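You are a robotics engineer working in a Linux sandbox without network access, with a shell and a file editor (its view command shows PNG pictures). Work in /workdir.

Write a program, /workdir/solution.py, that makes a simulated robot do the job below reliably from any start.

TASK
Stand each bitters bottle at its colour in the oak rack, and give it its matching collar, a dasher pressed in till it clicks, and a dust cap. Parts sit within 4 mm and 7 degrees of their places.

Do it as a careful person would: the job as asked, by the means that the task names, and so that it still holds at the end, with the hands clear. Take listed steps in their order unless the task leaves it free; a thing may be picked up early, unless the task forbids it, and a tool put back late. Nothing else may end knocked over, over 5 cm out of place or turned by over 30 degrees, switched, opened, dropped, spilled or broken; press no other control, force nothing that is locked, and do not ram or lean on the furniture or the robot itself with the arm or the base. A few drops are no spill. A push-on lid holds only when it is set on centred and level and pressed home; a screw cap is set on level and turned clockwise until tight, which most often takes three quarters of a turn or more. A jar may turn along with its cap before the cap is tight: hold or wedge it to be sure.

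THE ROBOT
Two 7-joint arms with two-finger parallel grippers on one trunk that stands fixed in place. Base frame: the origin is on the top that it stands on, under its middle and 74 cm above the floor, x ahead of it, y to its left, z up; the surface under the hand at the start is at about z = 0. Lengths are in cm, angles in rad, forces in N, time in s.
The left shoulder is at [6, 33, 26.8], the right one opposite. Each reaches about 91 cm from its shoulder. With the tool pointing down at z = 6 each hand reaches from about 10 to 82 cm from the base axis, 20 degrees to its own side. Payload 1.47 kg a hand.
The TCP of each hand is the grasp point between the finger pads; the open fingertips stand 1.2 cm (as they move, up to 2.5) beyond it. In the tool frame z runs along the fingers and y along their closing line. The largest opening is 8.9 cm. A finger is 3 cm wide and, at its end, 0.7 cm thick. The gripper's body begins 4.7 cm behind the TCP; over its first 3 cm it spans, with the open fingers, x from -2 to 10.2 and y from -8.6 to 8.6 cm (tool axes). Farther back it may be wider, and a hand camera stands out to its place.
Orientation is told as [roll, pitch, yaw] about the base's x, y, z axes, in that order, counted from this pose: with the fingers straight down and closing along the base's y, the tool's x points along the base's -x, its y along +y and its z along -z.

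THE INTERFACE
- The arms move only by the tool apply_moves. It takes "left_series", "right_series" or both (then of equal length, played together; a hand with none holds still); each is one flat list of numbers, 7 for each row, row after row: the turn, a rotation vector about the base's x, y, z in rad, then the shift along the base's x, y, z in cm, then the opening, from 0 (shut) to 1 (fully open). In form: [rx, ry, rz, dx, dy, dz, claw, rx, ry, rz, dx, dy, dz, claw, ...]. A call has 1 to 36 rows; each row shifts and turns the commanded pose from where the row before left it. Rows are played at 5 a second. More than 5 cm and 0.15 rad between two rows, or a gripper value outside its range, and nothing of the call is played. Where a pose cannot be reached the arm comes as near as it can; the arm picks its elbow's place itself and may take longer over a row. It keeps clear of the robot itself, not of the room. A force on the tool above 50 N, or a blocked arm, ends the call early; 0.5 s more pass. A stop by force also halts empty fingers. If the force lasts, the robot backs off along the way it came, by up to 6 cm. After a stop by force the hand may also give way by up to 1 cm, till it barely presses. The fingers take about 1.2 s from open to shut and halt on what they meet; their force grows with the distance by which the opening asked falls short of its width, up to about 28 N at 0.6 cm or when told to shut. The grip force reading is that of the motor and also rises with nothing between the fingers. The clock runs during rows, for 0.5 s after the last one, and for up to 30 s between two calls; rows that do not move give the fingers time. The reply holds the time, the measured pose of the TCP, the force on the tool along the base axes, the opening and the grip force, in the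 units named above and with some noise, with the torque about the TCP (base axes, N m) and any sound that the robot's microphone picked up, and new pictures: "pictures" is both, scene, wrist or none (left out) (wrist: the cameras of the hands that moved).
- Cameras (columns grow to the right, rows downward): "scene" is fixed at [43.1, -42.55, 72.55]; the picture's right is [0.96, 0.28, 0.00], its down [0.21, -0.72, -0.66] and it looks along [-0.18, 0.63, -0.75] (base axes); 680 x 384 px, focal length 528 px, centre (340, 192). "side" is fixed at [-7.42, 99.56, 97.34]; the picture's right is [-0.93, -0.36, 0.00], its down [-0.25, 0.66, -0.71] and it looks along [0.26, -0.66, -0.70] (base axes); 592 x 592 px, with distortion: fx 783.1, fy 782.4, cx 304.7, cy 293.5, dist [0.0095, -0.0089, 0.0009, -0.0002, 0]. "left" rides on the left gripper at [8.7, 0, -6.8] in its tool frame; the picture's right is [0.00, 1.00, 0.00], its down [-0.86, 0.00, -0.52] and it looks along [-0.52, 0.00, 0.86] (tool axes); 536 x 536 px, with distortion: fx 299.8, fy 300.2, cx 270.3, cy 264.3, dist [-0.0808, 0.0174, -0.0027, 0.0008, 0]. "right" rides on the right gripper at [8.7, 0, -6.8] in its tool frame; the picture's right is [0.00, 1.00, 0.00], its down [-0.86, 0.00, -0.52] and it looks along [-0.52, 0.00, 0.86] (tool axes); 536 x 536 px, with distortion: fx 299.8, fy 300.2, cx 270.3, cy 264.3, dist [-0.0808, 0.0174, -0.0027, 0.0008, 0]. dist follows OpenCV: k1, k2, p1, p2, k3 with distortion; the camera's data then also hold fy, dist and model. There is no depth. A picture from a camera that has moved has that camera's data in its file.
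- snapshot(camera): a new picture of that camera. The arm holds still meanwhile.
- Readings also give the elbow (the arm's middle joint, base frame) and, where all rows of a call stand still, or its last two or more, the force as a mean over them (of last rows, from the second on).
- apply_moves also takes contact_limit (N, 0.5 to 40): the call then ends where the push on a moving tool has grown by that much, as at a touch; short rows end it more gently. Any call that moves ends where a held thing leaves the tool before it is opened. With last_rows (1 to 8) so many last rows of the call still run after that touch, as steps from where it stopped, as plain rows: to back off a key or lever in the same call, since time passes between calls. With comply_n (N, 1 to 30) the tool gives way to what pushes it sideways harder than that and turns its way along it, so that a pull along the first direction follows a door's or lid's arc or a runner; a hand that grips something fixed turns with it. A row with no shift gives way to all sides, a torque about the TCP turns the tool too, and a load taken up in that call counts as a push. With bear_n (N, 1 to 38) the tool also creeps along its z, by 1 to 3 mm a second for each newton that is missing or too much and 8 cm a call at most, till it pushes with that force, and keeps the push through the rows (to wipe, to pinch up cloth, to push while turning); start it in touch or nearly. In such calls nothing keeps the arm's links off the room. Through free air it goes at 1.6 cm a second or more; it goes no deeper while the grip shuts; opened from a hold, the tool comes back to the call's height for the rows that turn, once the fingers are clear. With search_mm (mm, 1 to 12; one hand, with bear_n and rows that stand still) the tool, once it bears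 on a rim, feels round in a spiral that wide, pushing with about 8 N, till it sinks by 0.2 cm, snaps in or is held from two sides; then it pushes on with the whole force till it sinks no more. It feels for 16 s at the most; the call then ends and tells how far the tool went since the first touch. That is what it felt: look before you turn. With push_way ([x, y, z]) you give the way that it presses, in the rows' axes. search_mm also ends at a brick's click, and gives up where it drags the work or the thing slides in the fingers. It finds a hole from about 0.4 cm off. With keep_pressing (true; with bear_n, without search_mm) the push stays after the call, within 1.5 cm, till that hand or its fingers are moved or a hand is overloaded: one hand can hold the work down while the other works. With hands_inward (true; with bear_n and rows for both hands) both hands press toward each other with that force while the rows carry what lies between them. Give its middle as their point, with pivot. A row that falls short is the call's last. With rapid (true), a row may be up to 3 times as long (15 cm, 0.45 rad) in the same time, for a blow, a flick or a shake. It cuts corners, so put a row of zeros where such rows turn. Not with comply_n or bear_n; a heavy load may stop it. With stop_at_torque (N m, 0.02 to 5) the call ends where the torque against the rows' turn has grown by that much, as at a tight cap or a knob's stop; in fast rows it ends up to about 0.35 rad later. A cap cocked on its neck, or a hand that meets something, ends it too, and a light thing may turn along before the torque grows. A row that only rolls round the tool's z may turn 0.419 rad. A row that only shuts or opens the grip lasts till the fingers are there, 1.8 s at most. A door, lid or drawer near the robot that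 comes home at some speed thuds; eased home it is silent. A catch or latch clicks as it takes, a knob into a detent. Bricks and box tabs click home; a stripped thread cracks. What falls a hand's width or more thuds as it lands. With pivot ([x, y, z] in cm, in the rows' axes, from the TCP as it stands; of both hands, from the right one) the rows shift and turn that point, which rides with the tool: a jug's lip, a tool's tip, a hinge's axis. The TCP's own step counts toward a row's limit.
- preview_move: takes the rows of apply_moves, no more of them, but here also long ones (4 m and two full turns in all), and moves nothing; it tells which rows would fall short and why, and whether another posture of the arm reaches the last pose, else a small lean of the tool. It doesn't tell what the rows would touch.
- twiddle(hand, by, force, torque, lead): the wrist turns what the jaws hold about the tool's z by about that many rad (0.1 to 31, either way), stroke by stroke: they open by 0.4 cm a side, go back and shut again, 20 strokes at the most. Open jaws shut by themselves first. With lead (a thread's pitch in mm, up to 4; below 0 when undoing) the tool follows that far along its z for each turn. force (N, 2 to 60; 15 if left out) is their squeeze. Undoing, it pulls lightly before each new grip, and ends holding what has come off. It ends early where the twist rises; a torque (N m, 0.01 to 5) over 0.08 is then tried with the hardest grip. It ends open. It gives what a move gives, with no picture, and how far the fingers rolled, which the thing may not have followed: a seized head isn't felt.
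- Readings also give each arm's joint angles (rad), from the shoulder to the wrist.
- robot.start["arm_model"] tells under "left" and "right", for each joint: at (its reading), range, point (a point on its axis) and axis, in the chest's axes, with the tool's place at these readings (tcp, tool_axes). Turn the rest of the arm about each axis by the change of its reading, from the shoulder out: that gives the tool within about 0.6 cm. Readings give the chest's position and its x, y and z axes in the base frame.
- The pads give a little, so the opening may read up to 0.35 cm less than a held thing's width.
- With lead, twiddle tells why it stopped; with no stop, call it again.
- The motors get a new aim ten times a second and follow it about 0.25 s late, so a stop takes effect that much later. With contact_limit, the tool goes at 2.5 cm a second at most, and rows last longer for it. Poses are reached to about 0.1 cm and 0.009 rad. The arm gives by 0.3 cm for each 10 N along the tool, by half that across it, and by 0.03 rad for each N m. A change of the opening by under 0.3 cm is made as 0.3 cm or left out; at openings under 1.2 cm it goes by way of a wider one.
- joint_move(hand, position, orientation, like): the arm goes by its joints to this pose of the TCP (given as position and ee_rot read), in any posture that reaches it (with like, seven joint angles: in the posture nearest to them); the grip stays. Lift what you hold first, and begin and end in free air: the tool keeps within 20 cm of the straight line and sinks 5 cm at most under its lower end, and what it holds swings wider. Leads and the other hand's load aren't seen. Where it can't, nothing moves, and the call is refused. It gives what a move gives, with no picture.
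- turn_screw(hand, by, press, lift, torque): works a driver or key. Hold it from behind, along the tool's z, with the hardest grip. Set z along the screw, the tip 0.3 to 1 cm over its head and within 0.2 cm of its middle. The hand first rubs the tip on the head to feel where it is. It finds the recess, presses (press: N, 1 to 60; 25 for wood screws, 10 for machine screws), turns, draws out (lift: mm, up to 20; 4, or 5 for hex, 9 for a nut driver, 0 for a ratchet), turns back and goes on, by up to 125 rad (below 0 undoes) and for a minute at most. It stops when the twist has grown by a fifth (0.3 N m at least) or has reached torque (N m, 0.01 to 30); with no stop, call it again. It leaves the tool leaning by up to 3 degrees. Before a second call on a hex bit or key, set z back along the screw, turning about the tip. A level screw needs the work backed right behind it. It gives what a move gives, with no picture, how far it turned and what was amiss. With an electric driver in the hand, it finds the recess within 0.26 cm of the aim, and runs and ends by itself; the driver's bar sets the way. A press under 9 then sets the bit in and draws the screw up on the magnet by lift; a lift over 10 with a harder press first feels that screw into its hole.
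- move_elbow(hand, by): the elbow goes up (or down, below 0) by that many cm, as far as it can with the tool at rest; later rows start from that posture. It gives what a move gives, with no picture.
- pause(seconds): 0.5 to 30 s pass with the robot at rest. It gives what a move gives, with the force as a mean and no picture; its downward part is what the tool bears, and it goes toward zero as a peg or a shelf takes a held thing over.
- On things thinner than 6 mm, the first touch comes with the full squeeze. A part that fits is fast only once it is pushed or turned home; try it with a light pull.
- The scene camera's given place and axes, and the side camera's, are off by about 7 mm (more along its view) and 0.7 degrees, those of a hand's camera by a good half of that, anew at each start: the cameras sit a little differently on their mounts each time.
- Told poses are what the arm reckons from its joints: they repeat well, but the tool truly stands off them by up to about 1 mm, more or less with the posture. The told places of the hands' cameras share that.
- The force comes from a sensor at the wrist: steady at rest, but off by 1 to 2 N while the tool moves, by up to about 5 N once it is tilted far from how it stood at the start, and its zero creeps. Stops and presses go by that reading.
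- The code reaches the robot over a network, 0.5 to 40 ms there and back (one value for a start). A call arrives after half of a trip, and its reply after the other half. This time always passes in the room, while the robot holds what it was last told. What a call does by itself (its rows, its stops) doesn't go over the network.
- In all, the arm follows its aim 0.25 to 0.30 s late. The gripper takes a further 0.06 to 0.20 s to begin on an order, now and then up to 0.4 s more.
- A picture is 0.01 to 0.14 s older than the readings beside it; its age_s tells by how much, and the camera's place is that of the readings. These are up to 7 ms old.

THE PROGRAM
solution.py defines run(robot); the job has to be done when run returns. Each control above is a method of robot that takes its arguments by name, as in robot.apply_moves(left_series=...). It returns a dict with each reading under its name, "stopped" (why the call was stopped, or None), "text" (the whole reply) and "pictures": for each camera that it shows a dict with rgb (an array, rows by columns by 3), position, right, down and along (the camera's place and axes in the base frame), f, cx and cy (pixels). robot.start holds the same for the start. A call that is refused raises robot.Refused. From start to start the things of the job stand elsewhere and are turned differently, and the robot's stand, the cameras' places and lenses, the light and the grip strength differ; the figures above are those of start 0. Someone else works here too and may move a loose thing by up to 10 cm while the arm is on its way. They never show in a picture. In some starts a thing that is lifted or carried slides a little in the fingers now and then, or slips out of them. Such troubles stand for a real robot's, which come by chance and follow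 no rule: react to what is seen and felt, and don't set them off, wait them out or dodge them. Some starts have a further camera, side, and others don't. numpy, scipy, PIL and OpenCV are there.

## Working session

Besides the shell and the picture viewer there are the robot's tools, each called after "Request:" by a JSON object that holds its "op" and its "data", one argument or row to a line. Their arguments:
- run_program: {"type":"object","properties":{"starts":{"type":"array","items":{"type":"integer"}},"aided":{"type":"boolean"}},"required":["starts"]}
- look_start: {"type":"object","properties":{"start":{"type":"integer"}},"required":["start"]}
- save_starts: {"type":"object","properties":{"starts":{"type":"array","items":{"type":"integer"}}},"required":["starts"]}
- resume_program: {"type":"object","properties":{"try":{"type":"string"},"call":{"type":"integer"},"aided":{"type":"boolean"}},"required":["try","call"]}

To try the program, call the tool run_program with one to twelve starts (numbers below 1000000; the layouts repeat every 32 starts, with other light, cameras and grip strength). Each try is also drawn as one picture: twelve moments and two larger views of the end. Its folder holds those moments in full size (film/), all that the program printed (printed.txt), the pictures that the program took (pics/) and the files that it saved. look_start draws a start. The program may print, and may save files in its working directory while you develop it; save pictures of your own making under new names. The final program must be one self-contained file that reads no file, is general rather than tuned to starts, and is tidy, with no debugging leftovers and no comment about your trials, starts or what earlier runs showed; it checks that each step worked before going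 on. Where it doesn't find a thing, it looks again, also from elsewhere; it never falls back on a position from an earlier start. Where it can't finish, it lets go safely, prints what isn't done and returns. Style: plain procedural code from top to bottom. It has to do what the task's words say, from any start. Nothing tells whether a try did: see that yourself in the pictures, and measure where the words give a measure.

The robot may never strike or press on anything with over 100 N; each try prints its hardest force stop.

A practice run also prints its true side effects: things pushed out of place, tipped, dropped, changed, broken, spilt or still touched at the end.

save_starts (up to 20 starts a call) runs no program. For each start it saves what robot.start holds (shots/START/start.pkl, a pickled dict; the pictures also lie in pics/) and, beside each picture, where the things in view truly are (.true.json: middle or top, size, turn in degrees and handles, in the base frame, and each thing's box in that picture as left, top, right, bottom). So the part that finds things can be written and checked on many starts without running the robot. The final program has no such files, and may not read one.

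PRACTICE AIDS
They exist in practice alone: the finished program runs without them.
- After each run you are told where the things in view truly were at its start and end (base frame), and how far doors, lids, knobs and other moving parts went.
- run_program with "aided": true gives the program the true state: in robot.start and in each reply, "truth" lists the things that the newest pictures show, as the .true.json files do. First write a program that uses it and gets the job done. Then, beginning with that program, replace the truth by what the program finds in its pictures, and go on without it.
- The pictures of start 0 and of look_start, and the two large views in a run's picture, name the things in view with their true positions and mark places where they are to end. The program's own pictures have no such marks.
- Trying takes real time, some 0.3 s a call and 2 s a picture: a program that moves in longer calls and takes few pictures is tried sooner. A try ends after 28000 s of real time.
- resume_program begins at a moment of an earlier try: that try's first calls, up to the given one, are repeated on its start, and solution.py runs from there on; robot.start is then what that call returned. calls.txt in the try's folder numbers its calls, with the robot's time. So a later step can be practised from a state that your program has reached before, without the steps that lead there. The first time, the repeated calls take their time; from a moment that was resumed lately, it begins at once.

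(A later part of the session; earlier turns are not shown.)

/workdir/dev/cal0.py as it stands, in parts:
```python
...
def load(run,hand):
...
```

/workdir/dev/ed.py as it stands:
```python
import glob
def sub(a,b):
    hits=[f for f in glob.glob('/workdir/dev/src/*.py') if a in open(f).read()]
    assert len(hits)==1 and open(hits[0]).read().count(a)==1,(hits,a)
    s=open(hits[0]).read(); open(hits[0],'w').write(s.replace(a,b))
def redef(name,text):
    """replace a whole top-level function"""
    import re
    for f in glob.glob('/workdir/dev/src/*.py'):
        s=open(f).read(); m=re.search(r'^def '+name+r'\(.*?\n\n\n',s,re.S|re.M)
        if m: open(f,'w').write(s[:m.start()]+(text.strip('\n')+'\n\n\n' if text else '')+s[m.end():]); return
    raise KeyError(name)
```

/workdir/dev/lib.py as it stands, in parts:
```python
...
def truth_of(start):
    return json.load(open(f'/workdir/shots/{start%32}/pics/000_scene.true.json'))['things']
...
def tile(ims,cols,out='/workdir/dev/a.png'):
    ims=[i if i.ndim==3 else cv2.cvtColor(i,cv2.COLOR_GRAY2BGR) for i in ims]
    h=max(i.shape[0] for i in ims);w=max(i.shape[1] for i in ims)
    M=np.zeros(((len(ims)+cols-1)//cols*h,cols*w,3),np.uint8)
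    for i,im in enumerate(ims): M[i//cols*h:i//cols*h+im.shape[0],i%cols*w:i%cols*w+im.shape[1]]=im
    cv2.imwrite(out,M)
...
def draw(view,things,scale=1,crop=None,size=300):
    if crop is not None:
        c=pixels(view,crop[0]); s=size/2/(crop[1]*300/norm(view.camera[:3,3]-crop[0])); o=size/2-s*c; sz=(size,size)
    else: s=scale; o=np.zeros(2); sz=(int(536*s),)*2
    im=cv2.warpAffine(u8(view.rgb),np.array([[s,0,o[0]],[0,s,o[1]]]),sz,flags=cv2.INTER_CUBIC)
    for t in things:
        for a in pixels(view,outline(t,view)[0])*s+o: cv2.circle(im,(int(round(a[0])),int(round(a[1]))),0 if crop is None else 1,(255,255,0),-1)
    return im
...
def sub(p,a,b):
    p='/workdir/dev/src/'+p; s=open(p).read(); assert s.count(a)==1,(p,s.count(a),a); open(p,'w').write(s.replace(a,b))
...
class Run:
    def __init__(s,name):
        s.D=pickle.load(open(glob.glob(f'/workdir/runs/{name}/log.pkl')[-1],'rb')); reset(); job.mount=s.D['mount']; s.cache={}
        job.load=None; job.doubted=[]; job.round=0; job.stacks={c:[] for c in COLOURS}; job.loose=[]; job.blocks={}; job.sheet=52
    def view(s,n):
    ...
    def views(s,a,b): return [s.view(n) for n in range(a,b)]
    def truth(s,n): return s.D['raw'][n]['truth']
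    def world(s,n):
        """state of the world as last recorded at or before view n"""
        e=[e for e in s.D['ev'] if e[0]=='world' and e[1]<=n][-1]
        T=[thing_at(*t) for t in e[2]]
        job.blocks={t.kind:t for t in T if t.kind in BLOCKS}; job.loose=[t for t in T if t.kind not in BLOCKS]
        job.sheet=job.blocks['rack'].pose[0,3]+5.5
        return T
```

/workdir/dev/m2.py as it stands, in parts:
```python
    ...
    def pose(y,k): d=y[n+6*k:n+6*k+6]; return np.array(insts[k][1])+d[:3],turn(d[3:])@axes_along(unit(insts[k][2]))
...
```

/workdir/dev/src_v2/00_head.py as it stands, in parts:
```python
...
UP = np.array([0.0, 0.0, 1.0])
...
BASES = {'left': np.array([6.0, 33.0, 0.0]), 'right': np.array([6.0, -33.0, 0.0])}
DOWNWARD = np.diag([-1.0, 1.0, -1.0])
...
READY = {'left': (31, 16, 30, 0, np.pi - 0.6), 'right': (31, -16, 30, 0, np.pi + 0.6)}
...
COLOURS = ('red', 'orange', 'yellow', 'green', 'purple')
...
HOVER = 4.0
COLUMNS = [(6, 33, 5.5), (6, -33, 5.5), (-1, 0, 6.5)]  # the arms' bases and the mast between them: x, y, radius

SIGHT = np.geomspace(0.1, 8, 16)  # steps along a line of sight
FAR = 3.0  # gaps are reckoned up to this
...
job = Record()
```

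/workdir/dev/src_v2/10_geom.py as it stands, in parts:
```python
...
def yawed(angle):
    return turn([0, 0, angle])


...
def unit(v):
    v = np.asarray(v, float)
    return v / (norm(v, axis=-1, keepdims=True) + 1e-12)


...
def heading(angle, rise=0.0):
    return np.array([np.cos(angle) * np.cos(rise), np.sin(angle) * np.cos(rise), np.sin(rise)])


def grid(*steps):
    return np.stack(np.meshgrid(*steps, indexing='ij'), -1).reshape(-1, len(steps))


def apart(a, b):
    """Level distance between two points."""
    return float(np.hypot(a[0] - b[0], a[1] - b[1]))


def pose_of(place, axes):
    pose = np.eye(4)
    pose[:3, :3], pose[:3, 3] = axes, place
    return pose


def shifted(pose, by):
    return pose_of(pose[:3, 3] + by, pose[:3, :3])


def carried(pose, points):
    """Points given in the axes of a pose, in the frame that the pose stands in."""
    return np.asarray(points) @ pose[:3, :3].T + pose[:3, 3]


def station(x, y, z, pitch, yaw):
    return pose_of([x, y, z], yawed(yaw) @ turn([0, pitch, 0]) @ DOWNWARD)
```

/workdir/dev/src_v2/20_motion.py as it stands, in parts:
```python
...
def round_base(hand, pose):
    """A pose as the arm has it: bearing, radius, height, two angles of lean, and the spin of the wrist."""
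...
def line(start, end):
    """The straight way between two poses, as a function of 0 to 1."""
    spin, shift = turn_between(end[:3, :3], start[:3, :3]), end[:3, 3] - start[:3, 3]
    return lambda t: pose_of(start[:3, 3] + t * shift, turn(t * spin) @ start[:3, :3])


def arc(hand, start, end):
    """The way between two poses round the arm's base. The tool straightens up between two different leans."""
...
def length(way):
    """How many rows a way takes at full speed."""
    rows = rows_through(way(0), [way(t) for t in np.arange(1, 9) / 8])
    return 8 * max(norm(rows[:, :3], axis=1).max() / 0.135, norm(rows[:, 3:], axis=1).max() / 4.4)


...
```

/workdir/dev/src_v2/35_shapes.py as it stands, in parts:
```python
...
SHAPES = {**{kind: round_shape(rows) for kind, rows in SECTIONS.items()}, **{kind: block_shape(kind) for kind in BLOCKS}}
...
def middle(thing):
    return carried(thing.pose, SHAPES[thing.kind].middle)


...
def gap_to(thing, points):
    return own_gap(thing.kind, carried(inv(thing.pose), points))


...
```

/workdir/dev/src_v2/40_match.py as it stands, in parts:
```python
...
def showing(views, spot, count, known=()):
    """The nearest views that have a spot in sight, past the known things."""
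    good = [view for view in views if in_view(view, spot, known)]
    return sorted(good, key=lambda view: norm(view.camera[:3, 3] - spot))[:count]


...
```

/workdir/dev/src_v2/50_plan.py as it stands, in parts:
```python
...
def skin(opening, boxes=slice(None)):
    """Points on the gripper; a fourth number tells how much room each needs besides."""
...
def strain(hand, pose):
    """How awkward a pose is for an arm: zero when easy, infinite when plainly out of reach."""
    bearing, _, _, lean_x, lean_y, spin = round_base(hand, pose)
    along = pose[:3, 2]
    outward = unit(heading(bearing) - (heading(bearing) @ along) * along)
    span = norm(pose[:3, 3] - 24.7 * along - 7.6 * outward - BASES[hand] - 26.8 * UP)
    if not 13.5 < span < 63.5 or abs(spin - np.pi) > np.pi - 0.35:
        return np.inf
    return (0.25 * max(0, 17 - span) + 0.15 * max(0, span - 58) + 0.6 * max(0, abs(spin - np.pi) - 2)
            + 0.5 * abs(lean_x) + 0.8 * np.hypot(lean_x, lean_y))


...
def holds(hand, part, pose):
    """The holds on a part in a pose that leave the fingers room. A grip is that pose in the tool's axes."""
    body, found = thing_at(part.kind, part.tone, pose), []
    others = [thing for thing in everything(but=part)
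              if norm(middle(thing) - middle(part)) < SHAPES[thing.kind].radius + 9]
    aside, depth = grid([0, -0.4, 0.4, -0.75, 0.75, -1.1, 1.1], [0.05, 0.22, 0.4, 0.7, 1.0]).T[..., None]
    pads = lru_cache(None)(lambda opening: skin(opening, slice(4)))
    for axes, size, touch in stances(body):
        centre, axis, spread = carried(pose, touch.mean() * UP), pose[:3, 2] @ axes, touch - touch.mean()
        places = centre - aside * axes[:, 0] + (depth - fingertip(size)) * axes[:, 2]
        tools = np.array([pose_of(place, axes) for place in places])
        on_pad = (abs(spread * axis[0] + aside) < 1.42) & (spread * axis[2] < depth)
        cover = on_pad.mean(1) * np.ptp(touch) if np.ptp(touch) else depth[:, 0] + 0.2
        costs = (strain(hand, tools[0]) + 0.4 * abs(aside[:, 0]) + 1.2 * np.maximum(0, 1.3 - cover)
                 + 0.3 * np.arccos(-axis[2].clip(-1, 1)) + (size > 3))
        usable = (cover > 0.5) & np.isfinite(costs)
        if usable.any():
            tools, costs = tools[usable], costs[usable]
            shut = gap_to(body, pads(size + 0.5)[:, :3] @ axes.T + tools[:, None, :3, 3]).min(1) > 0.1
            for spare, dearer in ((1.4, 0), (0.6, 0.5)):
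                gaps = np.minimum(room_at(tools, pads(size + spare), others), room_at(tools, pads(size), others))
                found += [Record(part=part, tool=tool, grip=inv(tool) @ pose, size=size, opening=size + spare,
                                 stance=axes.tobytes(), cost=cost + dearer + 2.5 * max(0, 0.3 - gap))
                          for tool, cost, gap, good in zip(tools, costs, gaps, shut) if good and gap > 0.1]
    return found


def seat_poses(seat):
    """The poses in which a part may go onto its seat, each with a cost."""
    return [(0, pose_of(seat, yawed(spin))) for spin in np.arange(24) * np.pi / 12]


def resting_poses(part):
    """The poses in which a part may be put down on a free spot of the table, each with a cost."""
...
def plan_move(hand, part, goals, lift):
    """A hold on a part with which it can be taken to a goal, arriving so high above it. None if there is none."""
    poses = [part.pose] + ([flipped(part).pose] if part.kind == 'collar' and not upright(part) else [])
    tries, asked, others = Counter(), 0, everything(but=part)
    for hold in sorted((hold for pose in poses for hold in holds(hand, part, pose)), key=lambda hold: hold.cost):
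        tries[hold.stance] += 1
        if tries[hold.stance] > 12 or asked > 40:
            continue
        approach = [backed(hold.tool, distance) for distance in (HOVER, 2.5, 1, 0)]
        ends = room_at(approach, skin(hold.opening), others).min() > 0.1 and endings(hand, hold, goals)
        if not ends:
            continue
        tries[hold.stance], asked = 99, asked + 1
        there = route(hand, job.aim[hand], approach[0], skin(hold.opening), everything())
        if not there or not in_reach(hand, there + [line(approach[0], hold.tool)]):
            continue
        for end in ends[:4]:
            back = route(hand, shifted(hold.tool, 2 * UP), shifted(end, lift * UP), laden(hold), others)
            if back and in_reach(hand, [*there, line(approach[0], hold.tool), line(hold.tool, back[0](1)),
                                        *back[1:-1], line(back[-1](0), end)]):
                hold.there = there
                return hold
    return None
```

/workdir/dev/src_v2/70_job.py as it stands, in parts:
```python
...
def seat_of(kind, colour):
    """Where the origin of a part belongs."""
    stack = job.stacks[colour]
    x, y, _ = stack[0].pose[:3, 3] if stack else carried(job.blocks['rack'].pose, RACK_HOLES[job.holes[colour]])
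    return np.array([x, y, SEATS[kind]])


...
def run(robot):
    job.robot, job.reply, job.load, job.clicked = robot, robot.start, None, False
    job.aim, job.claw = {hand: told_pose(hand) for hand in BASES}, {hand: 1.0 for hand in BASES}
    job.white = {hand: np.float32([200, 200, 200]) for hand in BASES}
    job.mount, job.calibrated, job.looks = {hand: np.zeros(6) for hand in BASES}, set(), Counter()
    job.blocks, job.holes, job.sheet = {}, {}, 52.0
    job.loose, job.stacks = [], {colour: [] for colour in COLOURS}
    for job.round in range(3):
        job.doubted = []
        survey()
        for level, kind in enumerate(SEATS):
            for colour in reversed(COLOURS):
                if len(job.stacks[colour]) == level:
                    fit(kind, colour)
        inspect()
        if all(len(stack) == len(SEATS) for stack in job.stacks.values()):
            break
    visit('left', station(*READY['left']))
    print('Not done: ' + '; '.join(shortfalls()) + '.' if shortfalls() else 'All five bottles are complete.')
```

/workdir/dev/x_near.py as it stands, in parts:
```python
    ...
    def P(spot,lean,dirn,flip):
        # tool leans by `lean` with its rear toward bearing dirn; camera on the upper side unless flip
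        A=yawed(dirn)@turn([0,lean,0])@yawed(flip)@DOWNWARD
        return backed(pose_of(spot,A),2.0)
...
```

```bash
cd /workdir/dev; cat > t14.py <<'EOF'
exec(open('/workdir/dev/lib.py').read())
import re
O=pickle.load(open('/workdir/runs/015_start28/near.pkl','rb'))
PT=grid(np.arange(-6,13,1.5),np.arange(-6,7,3),np.arange(-27,4,1.5))
for who in (('left',),('right62','right82')):
    L=[o for o in O if o[0] in who]
    ok=np.array(['every' in o[-1]['text'] for o in L]); body=np.array([('body' in o[-1]['text'] or 'other arm' in o[-1]['text']) for o in L])
    # min distance over the last poses
    def dist(T): 
        S=carried(T,PT); return np.hypot(S[:,0]-6,S[:,1]-33)
    D=np.array([np.min([dist(T) for T in o[7][-3:]],axis=0) for o in L])
    thr=D[ok].min(0)
    left=body.copy(); print(who,ok.sum(),body.sum())
    for k in range(6):
        expl=((D<thr)&left[:,None]).sum(0); j=np.argmax(expl)
        print('  point',PT[j],'min dist ok',thr[j].round(2),'explains',expl[j]); left&=~(D[:,j]<thr[j])
    print('  unexplained',left.sum())
    for p in [(0,0,3),(0,0,0),(0,0,-3),(0,0,-6),(0,0,-9),(0,0,-12),(0,0,-15),(0,0,-18),(0,0,-24),(9,0,-7.5)]:
        j=np.argmin(norm(PT-p,axis=1)); print('   ',p,thr[j].round(2),np.sort(D[ok][:,j])[:5].round(1),((D[:,j]<thr[j])&body).sum())
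    for o,l in list(zip(L,left)):
        if l and who==('left',): print('     ',np.round(o[1:6],2),o[-1]['text'][28:130])
EOF
python3 t14.py | head -90
```

```text
('left',) 366 289
  point [ 1.5  0.  -7.5] min dist ok 12.42 explains 122
  point [-1.5 -6.  -1.5] min dist ok 7.35 explains 38
  point [ 9.  0. -6.] min dist ok 7.6 explains 30
  point [ 0.   3.  -4.5] min dist ok 10.47 explains 27
  point [ 1.5 -3.  -1.5] min dist ok 8.74 explains 13
  point [3. 3. 0.] min dist ok 7.35 explains 11
  unexplained 48
    (0, 0, 3) 7.86 [7.9 8.  8.2 8.3 8.4] 0
    (0, 0, 0) 9.58 [ 9.6  9.9 10.  10.1 10.2] 55
    (0, 0, -3) 10.64 [10.6 10.8 11.4 11.5 11.7] 75
    (0, 0, -6) 11.71 [11.7 12.  12.6 12.8 12.8] 78
    (0, 0, -9) 12.77 [12.8 13.3 13.5 13.7 13.8] 92
    (0, 0, -12) 13.84 [13.8 14.  14.2 14.7 14.7] 96
    (0, 0, -15) 14.78 [14.8 14.9 15.  15.4 15.4] 104
    (0, 0, -18) 15.53 [15.5 15.8 15.9 16.  16.1] 102
    (0, 0, -24) 17.03 [17.  17.1 17.6 17.6 17.6] 92
    (9, 0, -7.5) 8.08 [8.1 8.2 8.4 8.4 8.4] 82
      [12.06 -0.16  0.5   1.59  1.57] row 5 (row 5: the arm would meet the robot's body; short by 0.4 cm and 0.0 rad; no clear posture reach
      [ 9.42 -0.43  1.06  0.2   1.57] row 9 (row 9: the arm would meet the robot's body; short by 0.6 cm and 0.0 rad; no clear posture reach
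      [12.59  0.12  0.25  0.65  0.  ] row 7 (row 7: the arm would meet the robot's body; short by 2.5 cm and 0.0 rad; no clear posture reach
      [12.33 -0.51  0.28  0.56  0.  ] row 9 (row 9: the arm would meet the robot's body; short by 2.2 cm and 0.0 rad; no clear posture reach
      [12.04 -0.03  0.19 -0.47  1.57] row 6 (row 6: the arm would meet the robot's body; short by 1.5 cm and 0.0 rad; no clear posture reach
      [ 9.39  0.12  0.96 -0.35 -1.57] row 10 (row 10: the arm would meet the robot's body; short by 1.4 cm and 0.0 rad; no clear posture rea
      [12.84 -0.17  0.3  -1.22  3.14] row 5 (row 5: the arm would meet the robot's body; short by 0.8 cm and 0.0 rad; no clear posture reach
      [ 8.95  0.15  1.09 -0.76 -1.57] row 10 (row 10: the arm would meet the robot's body; short by 2.3 cm and 0.0 rad; no clear posture rea
      [ 9.31 -0.56  0.87  0.22  1.57] row 8 (row 8: the arm would meet the robot's body; short by 1.3 cm and 0.0 rad; no clear posture reach
      [10.24 -0.45  0.62 -0.09 -1.57] row 8 (row 8: the arm would meet the robot's body; short by 0.5 cm and 0.0 rad; no clear posture reach
      [ 9.32 -0.8   0.87  1.15  1.57] row 8 (row 8: the arm would meet the robot's body; short by 2.3 cm and 0.0 rad; no clear posture reach
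      [12.7  -0.24  0.28 -0.36  1.57] row 7 (row 7: the arm would meet the robot's body; short by 0.4 cm and 0.0 rad; no clear posture reach
      [ 9.51 -0.81  1.06 -1.12  3.14] row 8, 9 (row 8: the arm would meet the robot's body; short by 2.6 cm and 0.0 rad; another posture of 
      [ 8.89  0.11  0.54 -0.34  3.14] row 5 (row 5: the arm would meet the robot's body; short by 3.1 cm and 0.0 rad; no clear posture reach
      [13.26 -0.01  0.31 -1.33  0.  ] row 9 (row 9: the arm would meet the robot's body; short by 1.9 cm and 0.0 rad; no clear posture reach
      [13.78 -0.86  0.24  1.06 -1.57] row 9 (row 9: the arm would meet the robot's body; short by 0.5 cm and 0.0 rad; another posture of the
      [ 9.19 -0.35  0.92  0.66  3.14] row 8 (row 8: the arm would meet the robot's body; short by 2.2 cm and 0.0 rad; no clear posture reach
      [ 9.   -0.7   0.94  0.44 -1.57] row 10 (row 10: the arm would meet the robot's body; short by 1.6 cm and 0.0 rad; no clear posture rea
      [13.42 -0.72  0.41  1.55  0.  ] row 7 (row 7: the arm would meet the robot's body; short by 2.7 cm and 0.0 rad; no clear posture reach
      [13.11 -0.7   0.65  1.47  0.  ] row 9 (row 9: the arm would meet the robot's body; short by 1.3 cm and 0.0 rad; no clear posture reach
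      [ 9.15 -0.45  0.63  0.49  3.14] row 6 (row 6: the arm would meet the robot's body; short by 2.6 cm and 0.0 rad; no clear posture reach
      [ 9.32 -0.62  0.87  0.81 -1.57] row 11 (row 11: the arm would meet the robot's body; short by 2.1 cm and 0.0 rad; no clear posture rea
      [13.53 -0.76  0.33  1.31  0.  ] row 8 (row 8: the arm would meet the robot's body; short by 0.4 cm and 0.0 rad; no clear posture reach
      [ 9.43 -0.61  0.74  0.33  1.57] row 8 (row 8: the arm would meet the robot's body; short by 1.6 cm and 0.0 rad; no clear posture reach
      [ 9.48 -0.5   0.94 -1.2  -1.57] row 8 (row 8: the arm would meet the robot's body; short by 2.1 cm and 0.0 rad; no clear posture reach
      [10.03 -0.24  0.94 -0.81 -1.57] row 8 (row 8: the arm would meet the robot's body; short by 0.9 cm and 0.0 rad; another posture of the
      [12.08 -0.66  0.49 -1.58 -1.57] row 4 (row 4: the arm would meet the robot's body; short by 1.0 cm and 0.0 rad; another posture of the
      [12.43 -0.77  1.14 -1.53  0.  ] row 8, 9, 10 (row 8: the arm would meet the robot's body; short by 2.5 cm and 0.297 rad; no clear post
      [ 9.5  -0.71  0.76  0.51  1.57] row 8 (row 8: the arm would meet the robot's body; short by 1.6 cm and 0.0 rad; no clear posture reach
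      [13.53 -0.8   1.13 -1.29  0.  ] row 10, 11 (row 10: the arm would meet the robot's body; short by 5.6 cm and 0.0 rad; no clear posture
      [13.88 -0.24  0.15  0.51  0.  ] row 9 (row 9: the arm would meet the robot's body; short by 3.4 cm and 0.0 rad; no clear posture reach
      [10.63 -0.41  0.55 -0.55  0.  ] row 11 (row 11: the arm would meet the robot's body; short by 0.8 cm and 0.0 rad; no clear posture rea
      [13.05 -0.05  0.37  0.09  0.  ] row 10 (row 10: the arm would meet the robot's body; short by 1.5 cm and 0.0 rad; no clear posture rea
      [ 9.73 -0.37  0.68  0.78  1.57] row 6 (row 6: the arm would meet the robot's body; short by 2.5 cm and 0.0 rad; no clear posture reach
      [10.88 -0.82  1.12 -1.11  3.14] row 9, 10 (row 9: the arm would meet the robot's body; short by 1.4 cm and 0.0 rad; another posture of
      [12.7  -0.08  0.78 -1.56  3.14] row 8 (row 8: the arm would meet the robot's body; short by 2.0 cm and 0.0 rad; no clear posture reach
      [ 8.92 -0.1   0.97 -0.68  3.14] row 8 (row 8: the arm would meet the robot's body; short by 2.4 cm and 0.0 rad; no clear posture reach
      [11.45  0.09  0.36  0.56  1.57] row 5 (row 5: the arm would meet the robot's body; short by 0.4 cm and 0.0 rad; no clear posture reach
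      [12.77 -0.73  0.19 -0.84  3.14] row 5 (row 5: the arm would meet the robot's body; short by 1.5 cm and 0.0 rad; another posture of the
      [ 8.86 -0.6   1.08  0.11  1.57] row 10 (row 10: the arm would meet the robot's body; short by 1.0 cm and 0.0 rad; no clear posture rea
      [ 9.   -0.21  0.97 -1.53 -1.57] row 7, 8 (row 7: the arm would meet the robot's body; short by 1.3 cm and 0.0 rad; no clear posture re
      [13.02 -0.24  0.15 -0.44 -1.57] row 6 (row 6: the arm would meet the robot's body; short by 1.6 cm and 0.0 rad; no clear posture reach
      [ 9.64 -0.12  0.97  0.88  0.  ] row 10 (row 10: the arm would meet the robot's body; short by 2.1 cm and 0.0 rad; no clear posture rea
      [8.63 0.09 0.96 0.48 3.14] row 9 (row 9: the arm would meet the robot's body; short by 2.1 cm and 0.0 rad; no clear posture reach
      [13.11  0.05  0.22  0.16  1.57] row 4 (row 4: the arm would meet the robot's body; short by 0.5 cm and 0.0 rad; no clear posture reach
      [13.79 -0.06  0.47  1.48  0.  ] row 6 (row 6: the arm would meet the robot's body; short by 1.2 cm and 0.0 rad; no clear posture reach
      [11.52 -0.2   0.21  0.    3.14] row 4 (row 4: the arm would meet the robot's body; short by 1.0 cm and 0.0 rad; another posture of the
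      [11.24 -0.69  0.51 -0.46  0.  ] row 10 (row 10: the arm would meet the robot's body; short by 1.0 cm and 0.0 rad; another posture of t
('right62', 'right82') 217 347
  point [  1.5   0.  -12. ] min dist ok 14.46 explains 246
  point [ 9.  0. -9.] min dist ok 9.36 explains 32
  point [ 0.  -3.  -1.5] min dist ok 9.52 explains 21
  point [0. 3. 0.] min dist ok 8.99 explains 16
  point [  0.   0. -27.] min dist ok 18.52 explains 11
  point [-3. -3.  0.] min dist ok 7.61 explains 4
  unexplained 17
    (0, 0, 3) 7.85 [7.9 7.9 8.2 8.2 8.2] 2
    (0, 0, 0) 10.06 [10.1 10.1 10.2 10.4 10.5] 115
    (0, 0, -3) 10.95 [11.  11.4 11.9 11.9 12. ] 126
    (0, 0, -6) 11.52 [11.5 11.8 12.8 13.  13. ] 131
    (0, 0, -9) 12.35 [12.3 12.4 13.5 14.2 14.3] 149
    (0, 0, -12) 13.15 [13.1 13.4 14.2 15.  15.1] 163
    (0, 0, -15) 14.13 [14.1 14.7 15.  15.8 16. ] 178
    (0, 0, -18) 15.25 [15.3 15.8 16.1 16.8 16.9] 193
    (0, 0, -24) 17.58 [17.6 17.8 18.2 18.5 18.5] 209
    (9, 0, -7.5) 8.6 [8.6 8.7 8.7 8.8 8.8] 124
```

```bash
cd /workdir/dev; cat > t15.py <<'EOF'
exec(open('/workdir/dev/lib.py').read())
import re
O=pickle.load(open('/workdir/runs/015_start28/near.pkl','rb'))
from scipy.optimize import differential_evolution
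L=[o for o in O if 'every' in o[-1]['text'] or 'body' in o[-1]['text'] or 'other arm' in o[-1]['text']]
ok=np.array(['every' in o[-1]['text'] for o in L]); isl=np.array([o[0]=='left' for o in L])
Ts=np.array([o[6] for o in L])
def span(T):
    along=T[:3,2]; b=round_base('left',T)[0]; outward = unit(heading(b) - (heading(b) @ along) * along)
    return norm(T[:3, 3] - 24.7 * along - 7.6 * outward - BASES['left'] - 26.8 * UP)
sp=np.array([span(T) for T in Ts])
for lo in range(8,34,2):
    m=isl&(sp>=lo)&(sp<lo+2); print('span',lo,ok[m].sum(),m.sum())
for w in (3.1,8.89):
    S=skin(w)[:,:3]; P=S@Ts[:,:3,:3].transpose(0,2,1)+Ts[:,None,:3,3]; rr=np.hypot(P[...,0]-6,P[...,1]-33)
    g=rr.min(1)
    print('w',w)
    for lo in np.arange(3,12,0.5):
        m=(g>=lo)&(g<lo+.5); print('  g',lo,f'left {ok[m&isl&(sp>17)].sum()}/{(m&isl&(sp>17)).sum()}  right {ok[m&~isl].sum()}/{(m&~isl).sum()}')
    zb=[0,2,6,12,18,24,60]
    G=np.array([np.where((P[...,2]>=a-(a==0)*99)&(P[...,2]<b),rr,30).min(1) for a,b in zip(zb,zb[1:])]).T
    print('  min ok by height',[np.sort(G[ok,k])[:3].round(1).tolist() for k in range(G.shape[1])])
    use=(~isl)|(sp>17)
    f=lambda R:((G>R).all(1)!=ok)[use].sum()
    r=differential_evolution(f,[(4,13)]*G.shape[1],seed=0,popsize=30,maxiter=150,polish=False); print('  fit',r.x.round(1),r.fun,use.sum())
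rs=[]
for s in range(32):
    T=truth_of(s); rs.append((s,sorted((round(apart(x['centre'],(6,33)),1),x['name'].split()[-1][:3],x['tilt']) for x in T if 'rack' not in x['name'])[:2]))
for r in rs:
    if r[1][0][0]<14: print(r)
EOF
python3 t15.py
```

```text
span 8 0 41
span 10 14 53
span 12 15 59
span 14 25 48
span 16 23 48
span 18 39 63
span 20 31 51
span 22 43 55
span 24 36 44
span 26 40 50
span 28 44 52
span 30 30 32
span 32 21 21
w 3.1
  g 3.0 left 0/0  right 0/17
  g 3.5 left 0/1  right 0/32
  g 4.0 left 0/3  right 0/22
  g 4.5 left 0/5  right 0/39
  g 5.0 left 1/8  right 0/39
  g 5.5 left 1/8  right 1/35
  g 6.0 left 6/23  right 7/46
  g 6.5 left 10/37  right 5/34
  g 7.0 left 12/33  right 12/28
  g 7.5 left 26/33  right 20/30
  g 8.0 left 31/34  right 28/35
  g 8.5 left 38/38  right 27/27
  g 9.0 left 43/43  right 25/25
  g 9.5 left 25/25  right 29/29
  g 10.0 left 36/36  right 26/26
  g 10.5 left 25/26  right 20/21
  g 11.0 left 27/27  right 11/11
  g 11.5 left 9/9  right 4/4
  min ok by height [[6.5, 6.6, 6.9], [6.7, 6.7, 6.9], [5.5, 5.7, 5.9], [5.4, 5.7, 5.7], [8.7, 8.7, 8.9], [11.0, 11.1, 11.2]]
  fit [ 4.2  7.4  7.9  5.9  5.8 12.1] 49.0 960
w 8.89
  g 3.0 left 0/3  right 0/26
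  g 3.5 left 0/1  right 0/34
  g 4.0 left 0/7  right 0/32
  g 4.5 left 0/12  right 0/35
  g 5.0 left 1/22  right 0/56
  g 5.5 left 9/24  right 3/31
  g 6.0 left 11/26  right 13/34
  g 6.5 left 20/31  right 16/27
  g 7.0 left 21/32  right 13/22
  g 7.5 left 32/34  right 28/33
  g 8.0 left 36/36  right 32/36
  g 8.5 left 35/36  right 21/21
  g 9.0 left 34/34  right 24/24
  g 9.5 left 27/27  right 23/23
  g 10.0 left 18/18  right 14/14
  g 10.5 left 20/20  right 10/11
  g 11.0 left 10/10  right 7/7
  g 11.5 left 9/9  right 6/6
  min ok by height [[6.3, 6.4, 6.5], [5.8, 5.8, 5.8], [5.5, 5.6, 5.7], [5.4, 5.7, 5.7], [8.7, 8.7, 8.9], [11.0, 11.1, 11.2]]
  fit [ 5.6  5.7  6.8  5.9 10.1 12.1] 59.0 960
(2, [(13.4, 'cap', 0), (15.7, 'cap', 0)])
(4, [(11.8, 'cap', 0), (12.8, 'cap', 0)])
(5, [(10.9, 'cap', 0), (18.3, 'cap', 0)])
(7, [(12.6, 'cap', 0), (13.4, 'cap', 0)])
(9, [(10.9, 'cap', 0), (13.8, 'cap', 0)])
(10, [(10.8, 'cap', 0), (15.4, 'cap', 0)])
(11, [(10.6, 'cap', 0), (10.8, 'cap', 0)])
(12, [(11.4, 'cap', 0), (11.5, 'cap', 0)])
(13, [(10.9, 'cap', 0), (16.0, 'cap', 0)])
(14, [(11.7, 'cap', 0), (15.7, 'cap', 90)])
(15, [(13.5, 'cap', 0), (13.7, 'cap', 0)])
(16, [(10.9, 'cap', 90), (12.8, 'cap', 90)])
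(17, [(11.4, 'cap', 0), (11.8, 'cap', 0)])
(18, [(13.1, 'cap', 0), (13.2, 'cap', 0)])
(19, [(13.5, 'cap', 0), (15.3, 'cap', 0)])
(20, [(10.9, 'cap', 0), (17.9, 'cap', 0)])
(21, [(13.7, 'cap', 0), (13.7, 'cap', 0)])
(22, [(11.7, 'cap', 0), (13.2, 'cap', 0)])
(23, [(10.0, 'cap', 90), (10.6, 'cap', 0)])
(24, [(9.8, 'cap', 0), (15.2, 'cap', 90)])
(26, [(13.0, 'cap', 0), (14.0, 'cap', 0)])
(27, [(10.6, 'cap', 0), (15.0, 'cap', 0)])
(28, [(9.5, 'cap', 0), (14.0, 'cap', 90)])
(29, [(11.3, 'cap', 0), (14.8, 'cap', 0)])
(30, [(10.8, 'cap', 0), (12.9, 'cap', 0)])
```

```bash
cd /workdir/dev; cat > t16.py <<'EOF'
exec(open('/workdir/dev/t15.py').read().split('for lo in range(8,34')[0])
def G(S,zlo=-99,zhi=99):
    P=S@Ts[:,:3,:3].transpose(0,2,1)+Ts[:,None,:3,3]; rr=np.hypot(P[...,0]-6,P[...,1]-33)
    return np.where((P[...,2]>zlo)&(P[...,2]<zhi),rr,30).min(1)
names=['pads','fing2','fing3','link','link2','body1','body2','wrist','plug','cam','camarm']
sl=[slice(0,2),slice(2,4),slice(4,6),slice(6,8),slice(8,10)]+[slice(k,k+1) for k in range(10,16)]
M=np.array([G(skin(3.1,s)[:,:3]) for s in sl]).T
for n,k in zip(names,range(11)): print(n,np.sort(M[ok,k])[:6].round(1))
use=(~isl)|(sp>10)
X=np.c_[M,np.where(isl,sp,30)]
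f=lambda R:((X>R).all(1)!=ok).sum()
r=differential_evolution(f,[(4,14)]*11+[(8,16)],seed=0,popsize=25,maxiter=250,polish=False); print('  fit',dict(zip(names+['span'],r.x.round(1))),r.fun,len(X))
# simple: few points
PT=np.array([[0,0,2.5],[0,0,-4],[0,0,-12],[0,0,-24],[9,0,-7.5]])
X=np.c_[np.array([G(p[None]) for p in PT]).T,np.where(isl,sp,30)]
r=differential_evolution(f,[(4,22)]*5+[(8,16)],seed=0,popsize=25,maxiter=250,polish=False); print('  fit',r.x.round(1),r.fun)
m=(X-r.x).min(1)
for lo in np.arange(-3,4,.5): q=(m>=lo)&(m<lo+.5); print(lo,ok[q].sum(),q.sum())
EOF
python3 t16.py
```

```text
pads [6.5 6.6 6.7 6.9 7.  7. ]
fing2 [7.2 7.5 7.6 7.7 7.8 7.8]
fing3 [7.7 8.  8.1 8.2 8.2 8.3]
link [7.3 7.4 7.7 7.8 7.9 8. ]
link2 [6.6 6.7 7.3 7.4 7.4 7.4]
body1 [7.  7.2 7.4 7.7 7.8 8. ]
body2 [6.9 7.1 7.2 7.3 7.5 7.6]
wrist [ 9.   9.4  9.5  9.8  9.8 10. ]
plug [6.1 6.3 6.8 7.1 7.7 7.9]
cam [5.4 5.5 5.7 5.7 5.9 5.9]
camarm [8.2 8.6 8.8 9.1 9.1 9.2]
  fit {'pads': np.float64(6.9), 'fing2': np.float64(8.0), 'fing3': np.float64(8.3), 'link': np.float64(6.9), 'link2': np.float64(7.4), 'body1': np.float64(5.4), 'body2': np.float64(7.3), 'wrist': np.float64(9.8), 'plug': np.float64(4.7), 'cam': np.float64(5.9), 'camarm': np.float64(9.1), 'span': np.float64(9.9)} 55.0 1219
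  fit [ 9.1 12.7 14.9 17.6  8.4  9.5] 85.0
-3.0 0 41
-2.5 0 53
-2.0 4 73
-1.5 0 65
-1.0 19 92
-0.5 22 96
0.0 56 75
0.5 74 86
1.0 76 83
1.5 77 77
2.0 68 69
2.5 68 68
3.0 42 43
3.5 49 49
```

```bash
cd /workdir/dev; cat > e1.py <<'EOF'
exec(open('/workdir/dev/ed.py').read())
sub("""COLUMNS = [(6, 33, 5.5), (6, -33, 5.5), (-1, 0, 6.5)]  # the arms' bases and the mast between them: x, y, radius
""","""# The arms' bases and the mast between them: x, y, radius, and how much wider they are at shoulder height.
COLUMNS = [(6, 33, 5.5, 4.5), (6, -33, 5.5, 4.5), (-1, 0, 6.5, 0)]
""")
redef('room_at','''
def spread_out(poses, points):
    """The x, y and z of points of the gripper, for each of some poses of the tool."""
    poses = np.array(poses)
    return np.moveaxis(points[:, :3] @ poses[:, :3, :3].transpose(0, 2, 1) + poses[:, None, :3, 3], -1, 0)


def column_gap(x, y, z):
    bulge = np.clip((z - 18) / 6, 0, 1)
    return np.min([np.hypot(x - px, y - py) - radius - wider * bulge for px, py, radius, wider in COLUMNS], axis=0)


def room_at(poses, body, things):
    """For each pose of the tool, the least gap between points of the gripper and the room."""
    x, y, z = points = spread_out(poses, body)
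    gaps = np.min([z, (job.sheet + 0.575 * z - x) * 0.867, column_gap(x, y, z)], axis=0)
    for thing in things:
        (cx, cy, cz), reach = middle(thing), SHAPES[thing.kind].radius + FAR
        near = (abs(x - cx) < reach) & (abs(y - cy) < reach) & (z < cz + min(reach, 8.5))
        if near.any():
            gaps[near] = np.minimum(gaps[near], gap_to(thing, points[:, near].T))
    return np.minimum((gaps - body[:, 3]).min(1), FAR)
''')
sub("if not 13.5 < span < 63.5 or","if not 11.5 < span < 63.5 or")
redef('route','''
def raised(pose, height, body):
    """A pose lifted to a height, and taken out from a column that would be in the way there."""
    x, y, _, _ = min(COLUMNS, key=lambda column: apart(column, pose[:3, 3]))
    rise, out = max(0, height - pose[2, 3]), unit([pose[0, 3] - x, pose[1, 3] - y, 0])
    poses = [shifted(pose, rise * (UP + slope * out)) for slope in (0, 0.15, 0.3, 0.5, 0.8)]
    return poses[np.argmax(np.minimum(column_gap(*spread_out(poses, body)).min(1), 3.5))]


def route(hand, start, end, body, things):
    """Ways from one pose to another that pass clear of the things: up, across and down. None if there are none."""
    def gaps_along(ways):
        return room_at([way(t) for way in ways for t in np.linspace(0, 1, int(1.5 * length(way)) + 4)], body, things)

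    bearing, _, _, _, _, spin = (round_base(hand, start) + round_base(hand, end)) / 2
    aside = pose_of(BASES[hand] + 33 * heading(bearing) + 27 * UP, yawed(bearing - spin) @ DOWNWARD)
    lowest = 5.2 - min((body[:, :3] @ pose[2, :3]).min() for pose in (start, end))
    for height, stops in [(height, []) for height in np.arange(lowest, 34, 2.5)] + [(22, [aside]), (28, [aside])]:
        corners = [raised(start, height, body), *stops, raised(end, height, body)]
        across = [arc(hand, a, b) for a, b in zip(corners, corners[1:])]
        gaps = gaps_along(across)
        if gaps.min() > 1.5 or (height > 20 and gaps.min() > min(gaps[0], gaps[-1], 1.0) - 0.1):
            slopes = [gaps_along([line(low, high)]) for low, high in ((start, corners[0]), (end, corners[-1]))
                      if apart(low[:3, 3], high[:3, 3]) > 0]
            if all(gaps.min() > min(gaps[0], 0.8) - 0.1 for gaps in slopes):
                return [line(start, corners[0]), *across, line(corners[-1], end)]
    return None
''')
sub("""    pads = lru_cache(None)(lambda opening: skin(opening, slice(4)))
""","""    pads, bulk = lru_cache(None)(lambda opening: skin(opening, slice(4))), skin(3.0, slice(14))[::5]
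""")
sub("""        costs = (strain(hand, tools[0]) + 0.4 * abs(aside[:, 0]) + 1.2 * np.maximum(0, 1.3 - cover)
                 + 0.3 * np.arccos(-axis[2].clip(-1, 1)) + (size > 3))
        usable = (cover > 0.5) & np.isfinite(costs)
""","""        cramped = np.maximum(0, 3 - column_gap(*spread_out(tools, bulk)).min(1))
        costs = (strain(hand, tools[0]) + 0.4 * abs(aside[:, 0]) + 1.2 * np.maximum(0, 1.3 - cover) + cramped ** 2
                 + 0.3 * np.arccos(-axis[2].clip(-1, 1)) + (size > 3) + job.misses * job.dice.random() / 2)
        usable = (cover > 0.5) & (cramped < 2) & np.isfinite(costs)
""")
sub("asked > 40","asked > 80")
sub("""    job.loose, job.stacks = [], {colour: [] for colour in COLOURS}
""","""    job.loose, job.stacks = [], {colour: [] for colour in COLOURS}
    job.misses, job.dice = 0, np.random.default_rng(0)
""")
EOF
python3 e1.py
sed -i 's/job.load=None; job.doubted=\[\]/job.load=None; job.misses=0; job.dice=np.random.default_rng(0); job.doubted=[]/' lib.py
cat > t17.py <<'EOF'
exec(open('/workdir/dev/lib.py').read())
for run in ('014_start28','014_start16'):
    R=Run(run); T=R.world(12); job.loose=[t for t in job.loose if t.kind in('cap','cup')]
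    job.aim={h:station(*READY[h]) for h in BASES}; job.claw={h:1 for h in BASES}; job.reply={h+'_joint angles':[0]*7 for h in BASES}
    job.holes={c:i for i,c in enumerate(COLOURS)}
    def in_reach(hand,ways):
        global W; W=ways; return True
    for p in sorted([t for t in job.loose if t.kind=='cap'],key=lambda t:apart(middle(t),(6,33)))[:2]:
        for goal,lift in ((seat_poses(seat_of('cap','yellow')),5.7),(resting_poses(p),2)):
            t=time.time(); h=plan_move('left',p,goal,lift)
            print(run,middle(p).round(1),p.pose[:3,2].round(2),round(time.time()-t,1),h and (round(h.cost,2),h.tool[:3,2].round(2),h.tool[:3,0].round(2),h.grip[:3,3].round(2),h.opening,column_gap(*spread_out([h.tool],skin(3,slice(14)))).min().round(2),column_gap(*spread_out([h.tool],skin(3))).min().round(2)))
            if h: print('    ',[w(1)[:3,3].round(0).tolist() for w in W])
EOF
python3 t17.py
```

```text
014_start28 [15.1 30.4  1.1] [0. 0. 1.] 0.8 (np.float64(0.99), array([-0.48,  0.13, -0.87]), array([ 0.84, -0.23, -0.5 ]), array([ 0.7 , -0.  ,  3.32]), 3.0999999999999996, np.float64(2.61), np.float64(2.61))
     [[31.0, 16.0, 30.0], [18.0, 30.0, 8.0], [18.0, 30.0, 7.0], [16.0, 30.0, 3.0], [18.0, 30.0, 8.0], [48.0, 24.0, 21.0], [48.0, 24.0, 16.0]]
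014_start28 [15.1 30.4  1.1] [0. 0. 1.] 0.8 (np.float64(0.99), array([-0.48,  0.13, -0.87]), array([ 0.84, -0.23, -0.5 ]), array([ 0.7 , -0.  ,  3.32]), 3.0999999999999996, np.float64(2.61), np.float64(2.61))
     [[31.0, 16.0, 30.0], [18.0, 30.0, 8.0], [18.0, 30.0, 7.0], [16.0, 30.0, 3.0], [18.0, 30.0, 8.0], [31.0, 9.0, 8.0], [31.0, 9.0, 3.0]]
014_start28 [17.8 40.7  0.8] [-0.44 -0.9  -0.  ] 0.7 None
014_start28 [17.8 40.7  0.8] [-0.44 -0.9  -0.  ] 0.7 (np.float64(2.69), array([-0.22, -0.45, -0.87]), array([ 0.38,  0.78, -0.5 ]), array([2.31, 0.  , 1.41]), 2.3, np.float64(5.11), np.float64(5.11))
     [[31.0, 16.0, 30.0], [19.0, 42.0, 8.0], [19.0, 42.0, 7.0], [18.0, 41.0, 3.0], [18.0, 41.0, 8.0], [30.0, 9.0, 8.0], [30.0, 9.0, 3.0]]
014_start16 [15.4 27.6  0.8] [-0.97  0.24  0.01] 0.4 None
014_start16 [15.4 27.6  0.8] [-0.97  0.24  0.01] 0.4 None
014_start16 [16.4 25.4  0.9] [ 1.   -0.04 -0.01] 0.6 None
014_start16 [16.4 25.4  0.9] [ 1.   -0.04 -0.01] 0.6 None
```

```bash
cd /workdir/dev; cat > t18.py <<'EOF'
exec(open('/workdir/dev/lib.py').read())
R=Run('014_start16'); T=R.world(12)
V=R.views(0,10); c=np.array([16,26.5,1.])
vs=showing(V,c,4)
tile([draw(v,[t for t in T if t.kind in('cap','board')],crop=(c,7),size=420) for v in vs],4)
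b=job.blocks['board']; print(b.pose)
for t in T:
    if t.kind=='cap': print(middle(t),t.pose[:3,2],gap_to(b,middle(t)))
print([ (x['centre'],x['tilt']) for x in R.truth(5) if 'cap' in x['name']])
EOF
python3 t18.py
```

```text
[[ 0.162 -0.987  0.    24.929]
 [ 0.987  0.162 -0.    23.21 ]
 [ 0.     0.     1.    -0.004]
 [ 0.     0.     0.     1.   ]]
[23.922  3.724  1.099] [0. 0. 1.] 4.392513587158273
[17.418 19.457  2.899] [ 0. -0.  1.] 1.1036180588776294
[18.74  40.533  1.1  ] [ 0. -0.  1.] 1.5946690563236245
[16.375 25.357  0.857] [ 0.999 -0.04  -0.005] 1.038358019305976
[15.364 27.581  0.837] [-0.971  0.24   0.008] 2.3959402285223295
[([18.8, 40.4, 1.1], 0), ([15.3, 27.4, 0.8], 90), ([16.2, 25.2, 0.8], 90), ([17.4, 19.4, 2.9], 0), ([23.8, 3.6, 1.1], 0)]
```

View /workdir/dev/a.png

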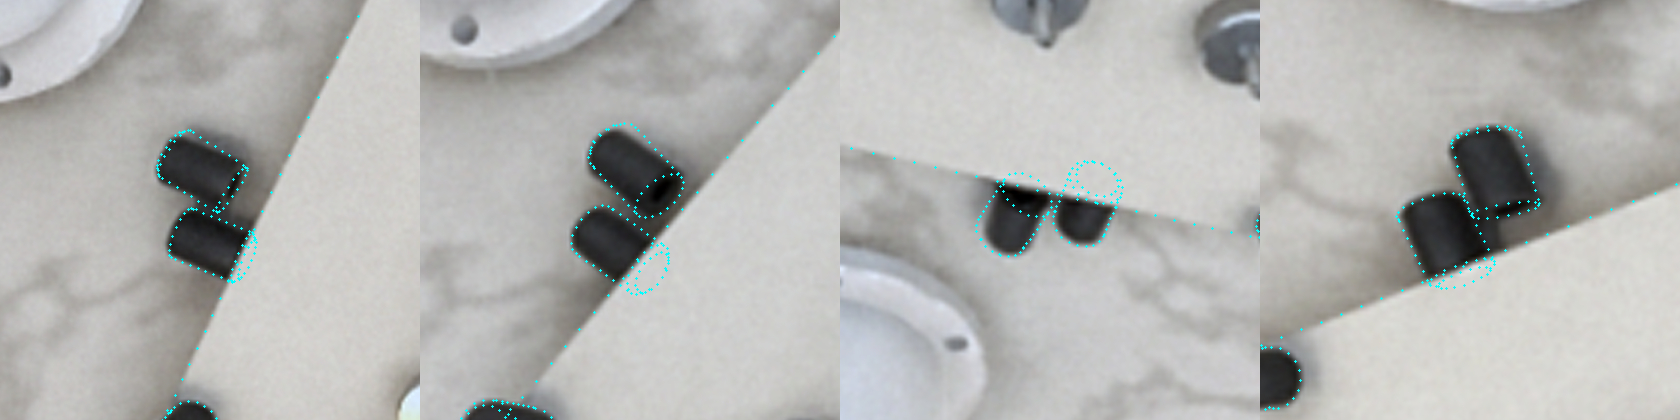

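```bash
cd /workdir/dev; cat > e2.py <<'EOF'
exec(open('/workdir/dev/ed.py').read())
sub("""    aside, depth = grid([0, -0.4, 0.4, -0.75, 0.75, -1.1, 1.1], [0.05, 0.22, 0.4, 0.7, 1.0]).T[..., None]
""","""    aside, depth = grid(np.arange(-5, 6) * 0.35, [-0.2, 0.05, 0.22, 0.4, 0.7, 1.0]).T[..., None]
""")
sub("""        cover = on_pad.mean(1) * np.ptp(touch) if np.ptp(touch) else depth[:, 0] + 0.2
""","""        cover = on_pad.mean(1) * (np.ptp(touch) or np.minimum(depth[:, 0] + 0.2, 1.8 - abs(aside[:, 0])))
""")
EOF
python3 e2.py; python3 t17.py
```

```text
014_start28 [15.1 30.4  1.1] [0. 0. 1.] 1.0 (np.float64(0.89), array([-0.48,  0.13, -0.87]), array([ 0.84, -0.23, -0.5 ]), array([ 0.7 , -0.  ,  3.32]), 3.0999999999999996, np.float64(2.61), np.float64(2.61))
     [[31.0, 16.0, 30.0], [18.0, 30.0, 8.0], [18.0, 30.0, 7.0], [16.0, 30.0, 3.0], [18.0, 30.0, 8.0], [48.0, 24.0, 21.0], [48.0, 24.0, 16.0]]
014_start28 [15.1 30.4  1.1] [0. 0. 1.] 1.0 (np.float64(0.89), array([-0.48,  0.13, -0.87]), array([ 0.84, -0.23, -0.5 ]), array([ 0.7 , -0.  ,  3.32]), 3.0999999999999996, np.float64(2.61), np.float64(2.61))
     [[31.0, 16.0, 30.0], [18.0, 30.0, 8.0], [18.0, 30.0, 7.0], [16.0, 30.0, 3.0], [18.0, 30.0, 8.0], [31.0, 9.0, 8.0], [31.0, 9.0, 3.0]]
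014_start28 [17.8 40.7  0.8] [-0.44 -0.9  -0.  ] 1.0 None
014_start28 [17.8 40.7  0.8] [-0.44 -0.9  -0.  ] 0.9 (np.float64(2.46), array([-0.11, -0.23, -0.97]), array([ 0.42,  0.87, -0.26]), array([2.4 , 0.  , 1.93]), 3.0999999999999996, np.float64(2.82), np.float64(2.82))
     [[31.0, 16.0, 30.0], [18.0, 41.0, 8.0], [18.0, 41.0, 7.0], [17.0, 40.0, 3.0], [20.0, 41.0, 9.0], [30.0, 9.0, 9.0], [30.0, 9.0, 3.0]]
014_start16 [15.4 27.6  0.8] [-0.97  0.24  0.01] 0.5 None
014_start16 [15.4 27.6  0.8] [-0.97  0.24  0.01] 0.6 (np.float64(4.01), array([-0.49,  0.12, -0.86]), array([ 0.84, -0.21, -0.51]), array([2.61, 0.  , 1.11]), 3.0999999999999996, np.float64(1.79), np.float64(1.79))
     [[31.0, 16.0, 30.0], [17.0, 27.0, 8.0], [17.0, 27.0, 7.0], [15.0, 28.0, 3.0], [17.0, 26.0, 8.0], [32.0, -3.0, 8.0], [32.0, -3.0, 3.0]]
014_start16 [16.4 25.4  0.9] [ 1.   -0.04 -0.01] 0.7 None
014_start16 [16.4 25.4  0.9] [ 1.   -0.04 -0.01] 0.7 None
```

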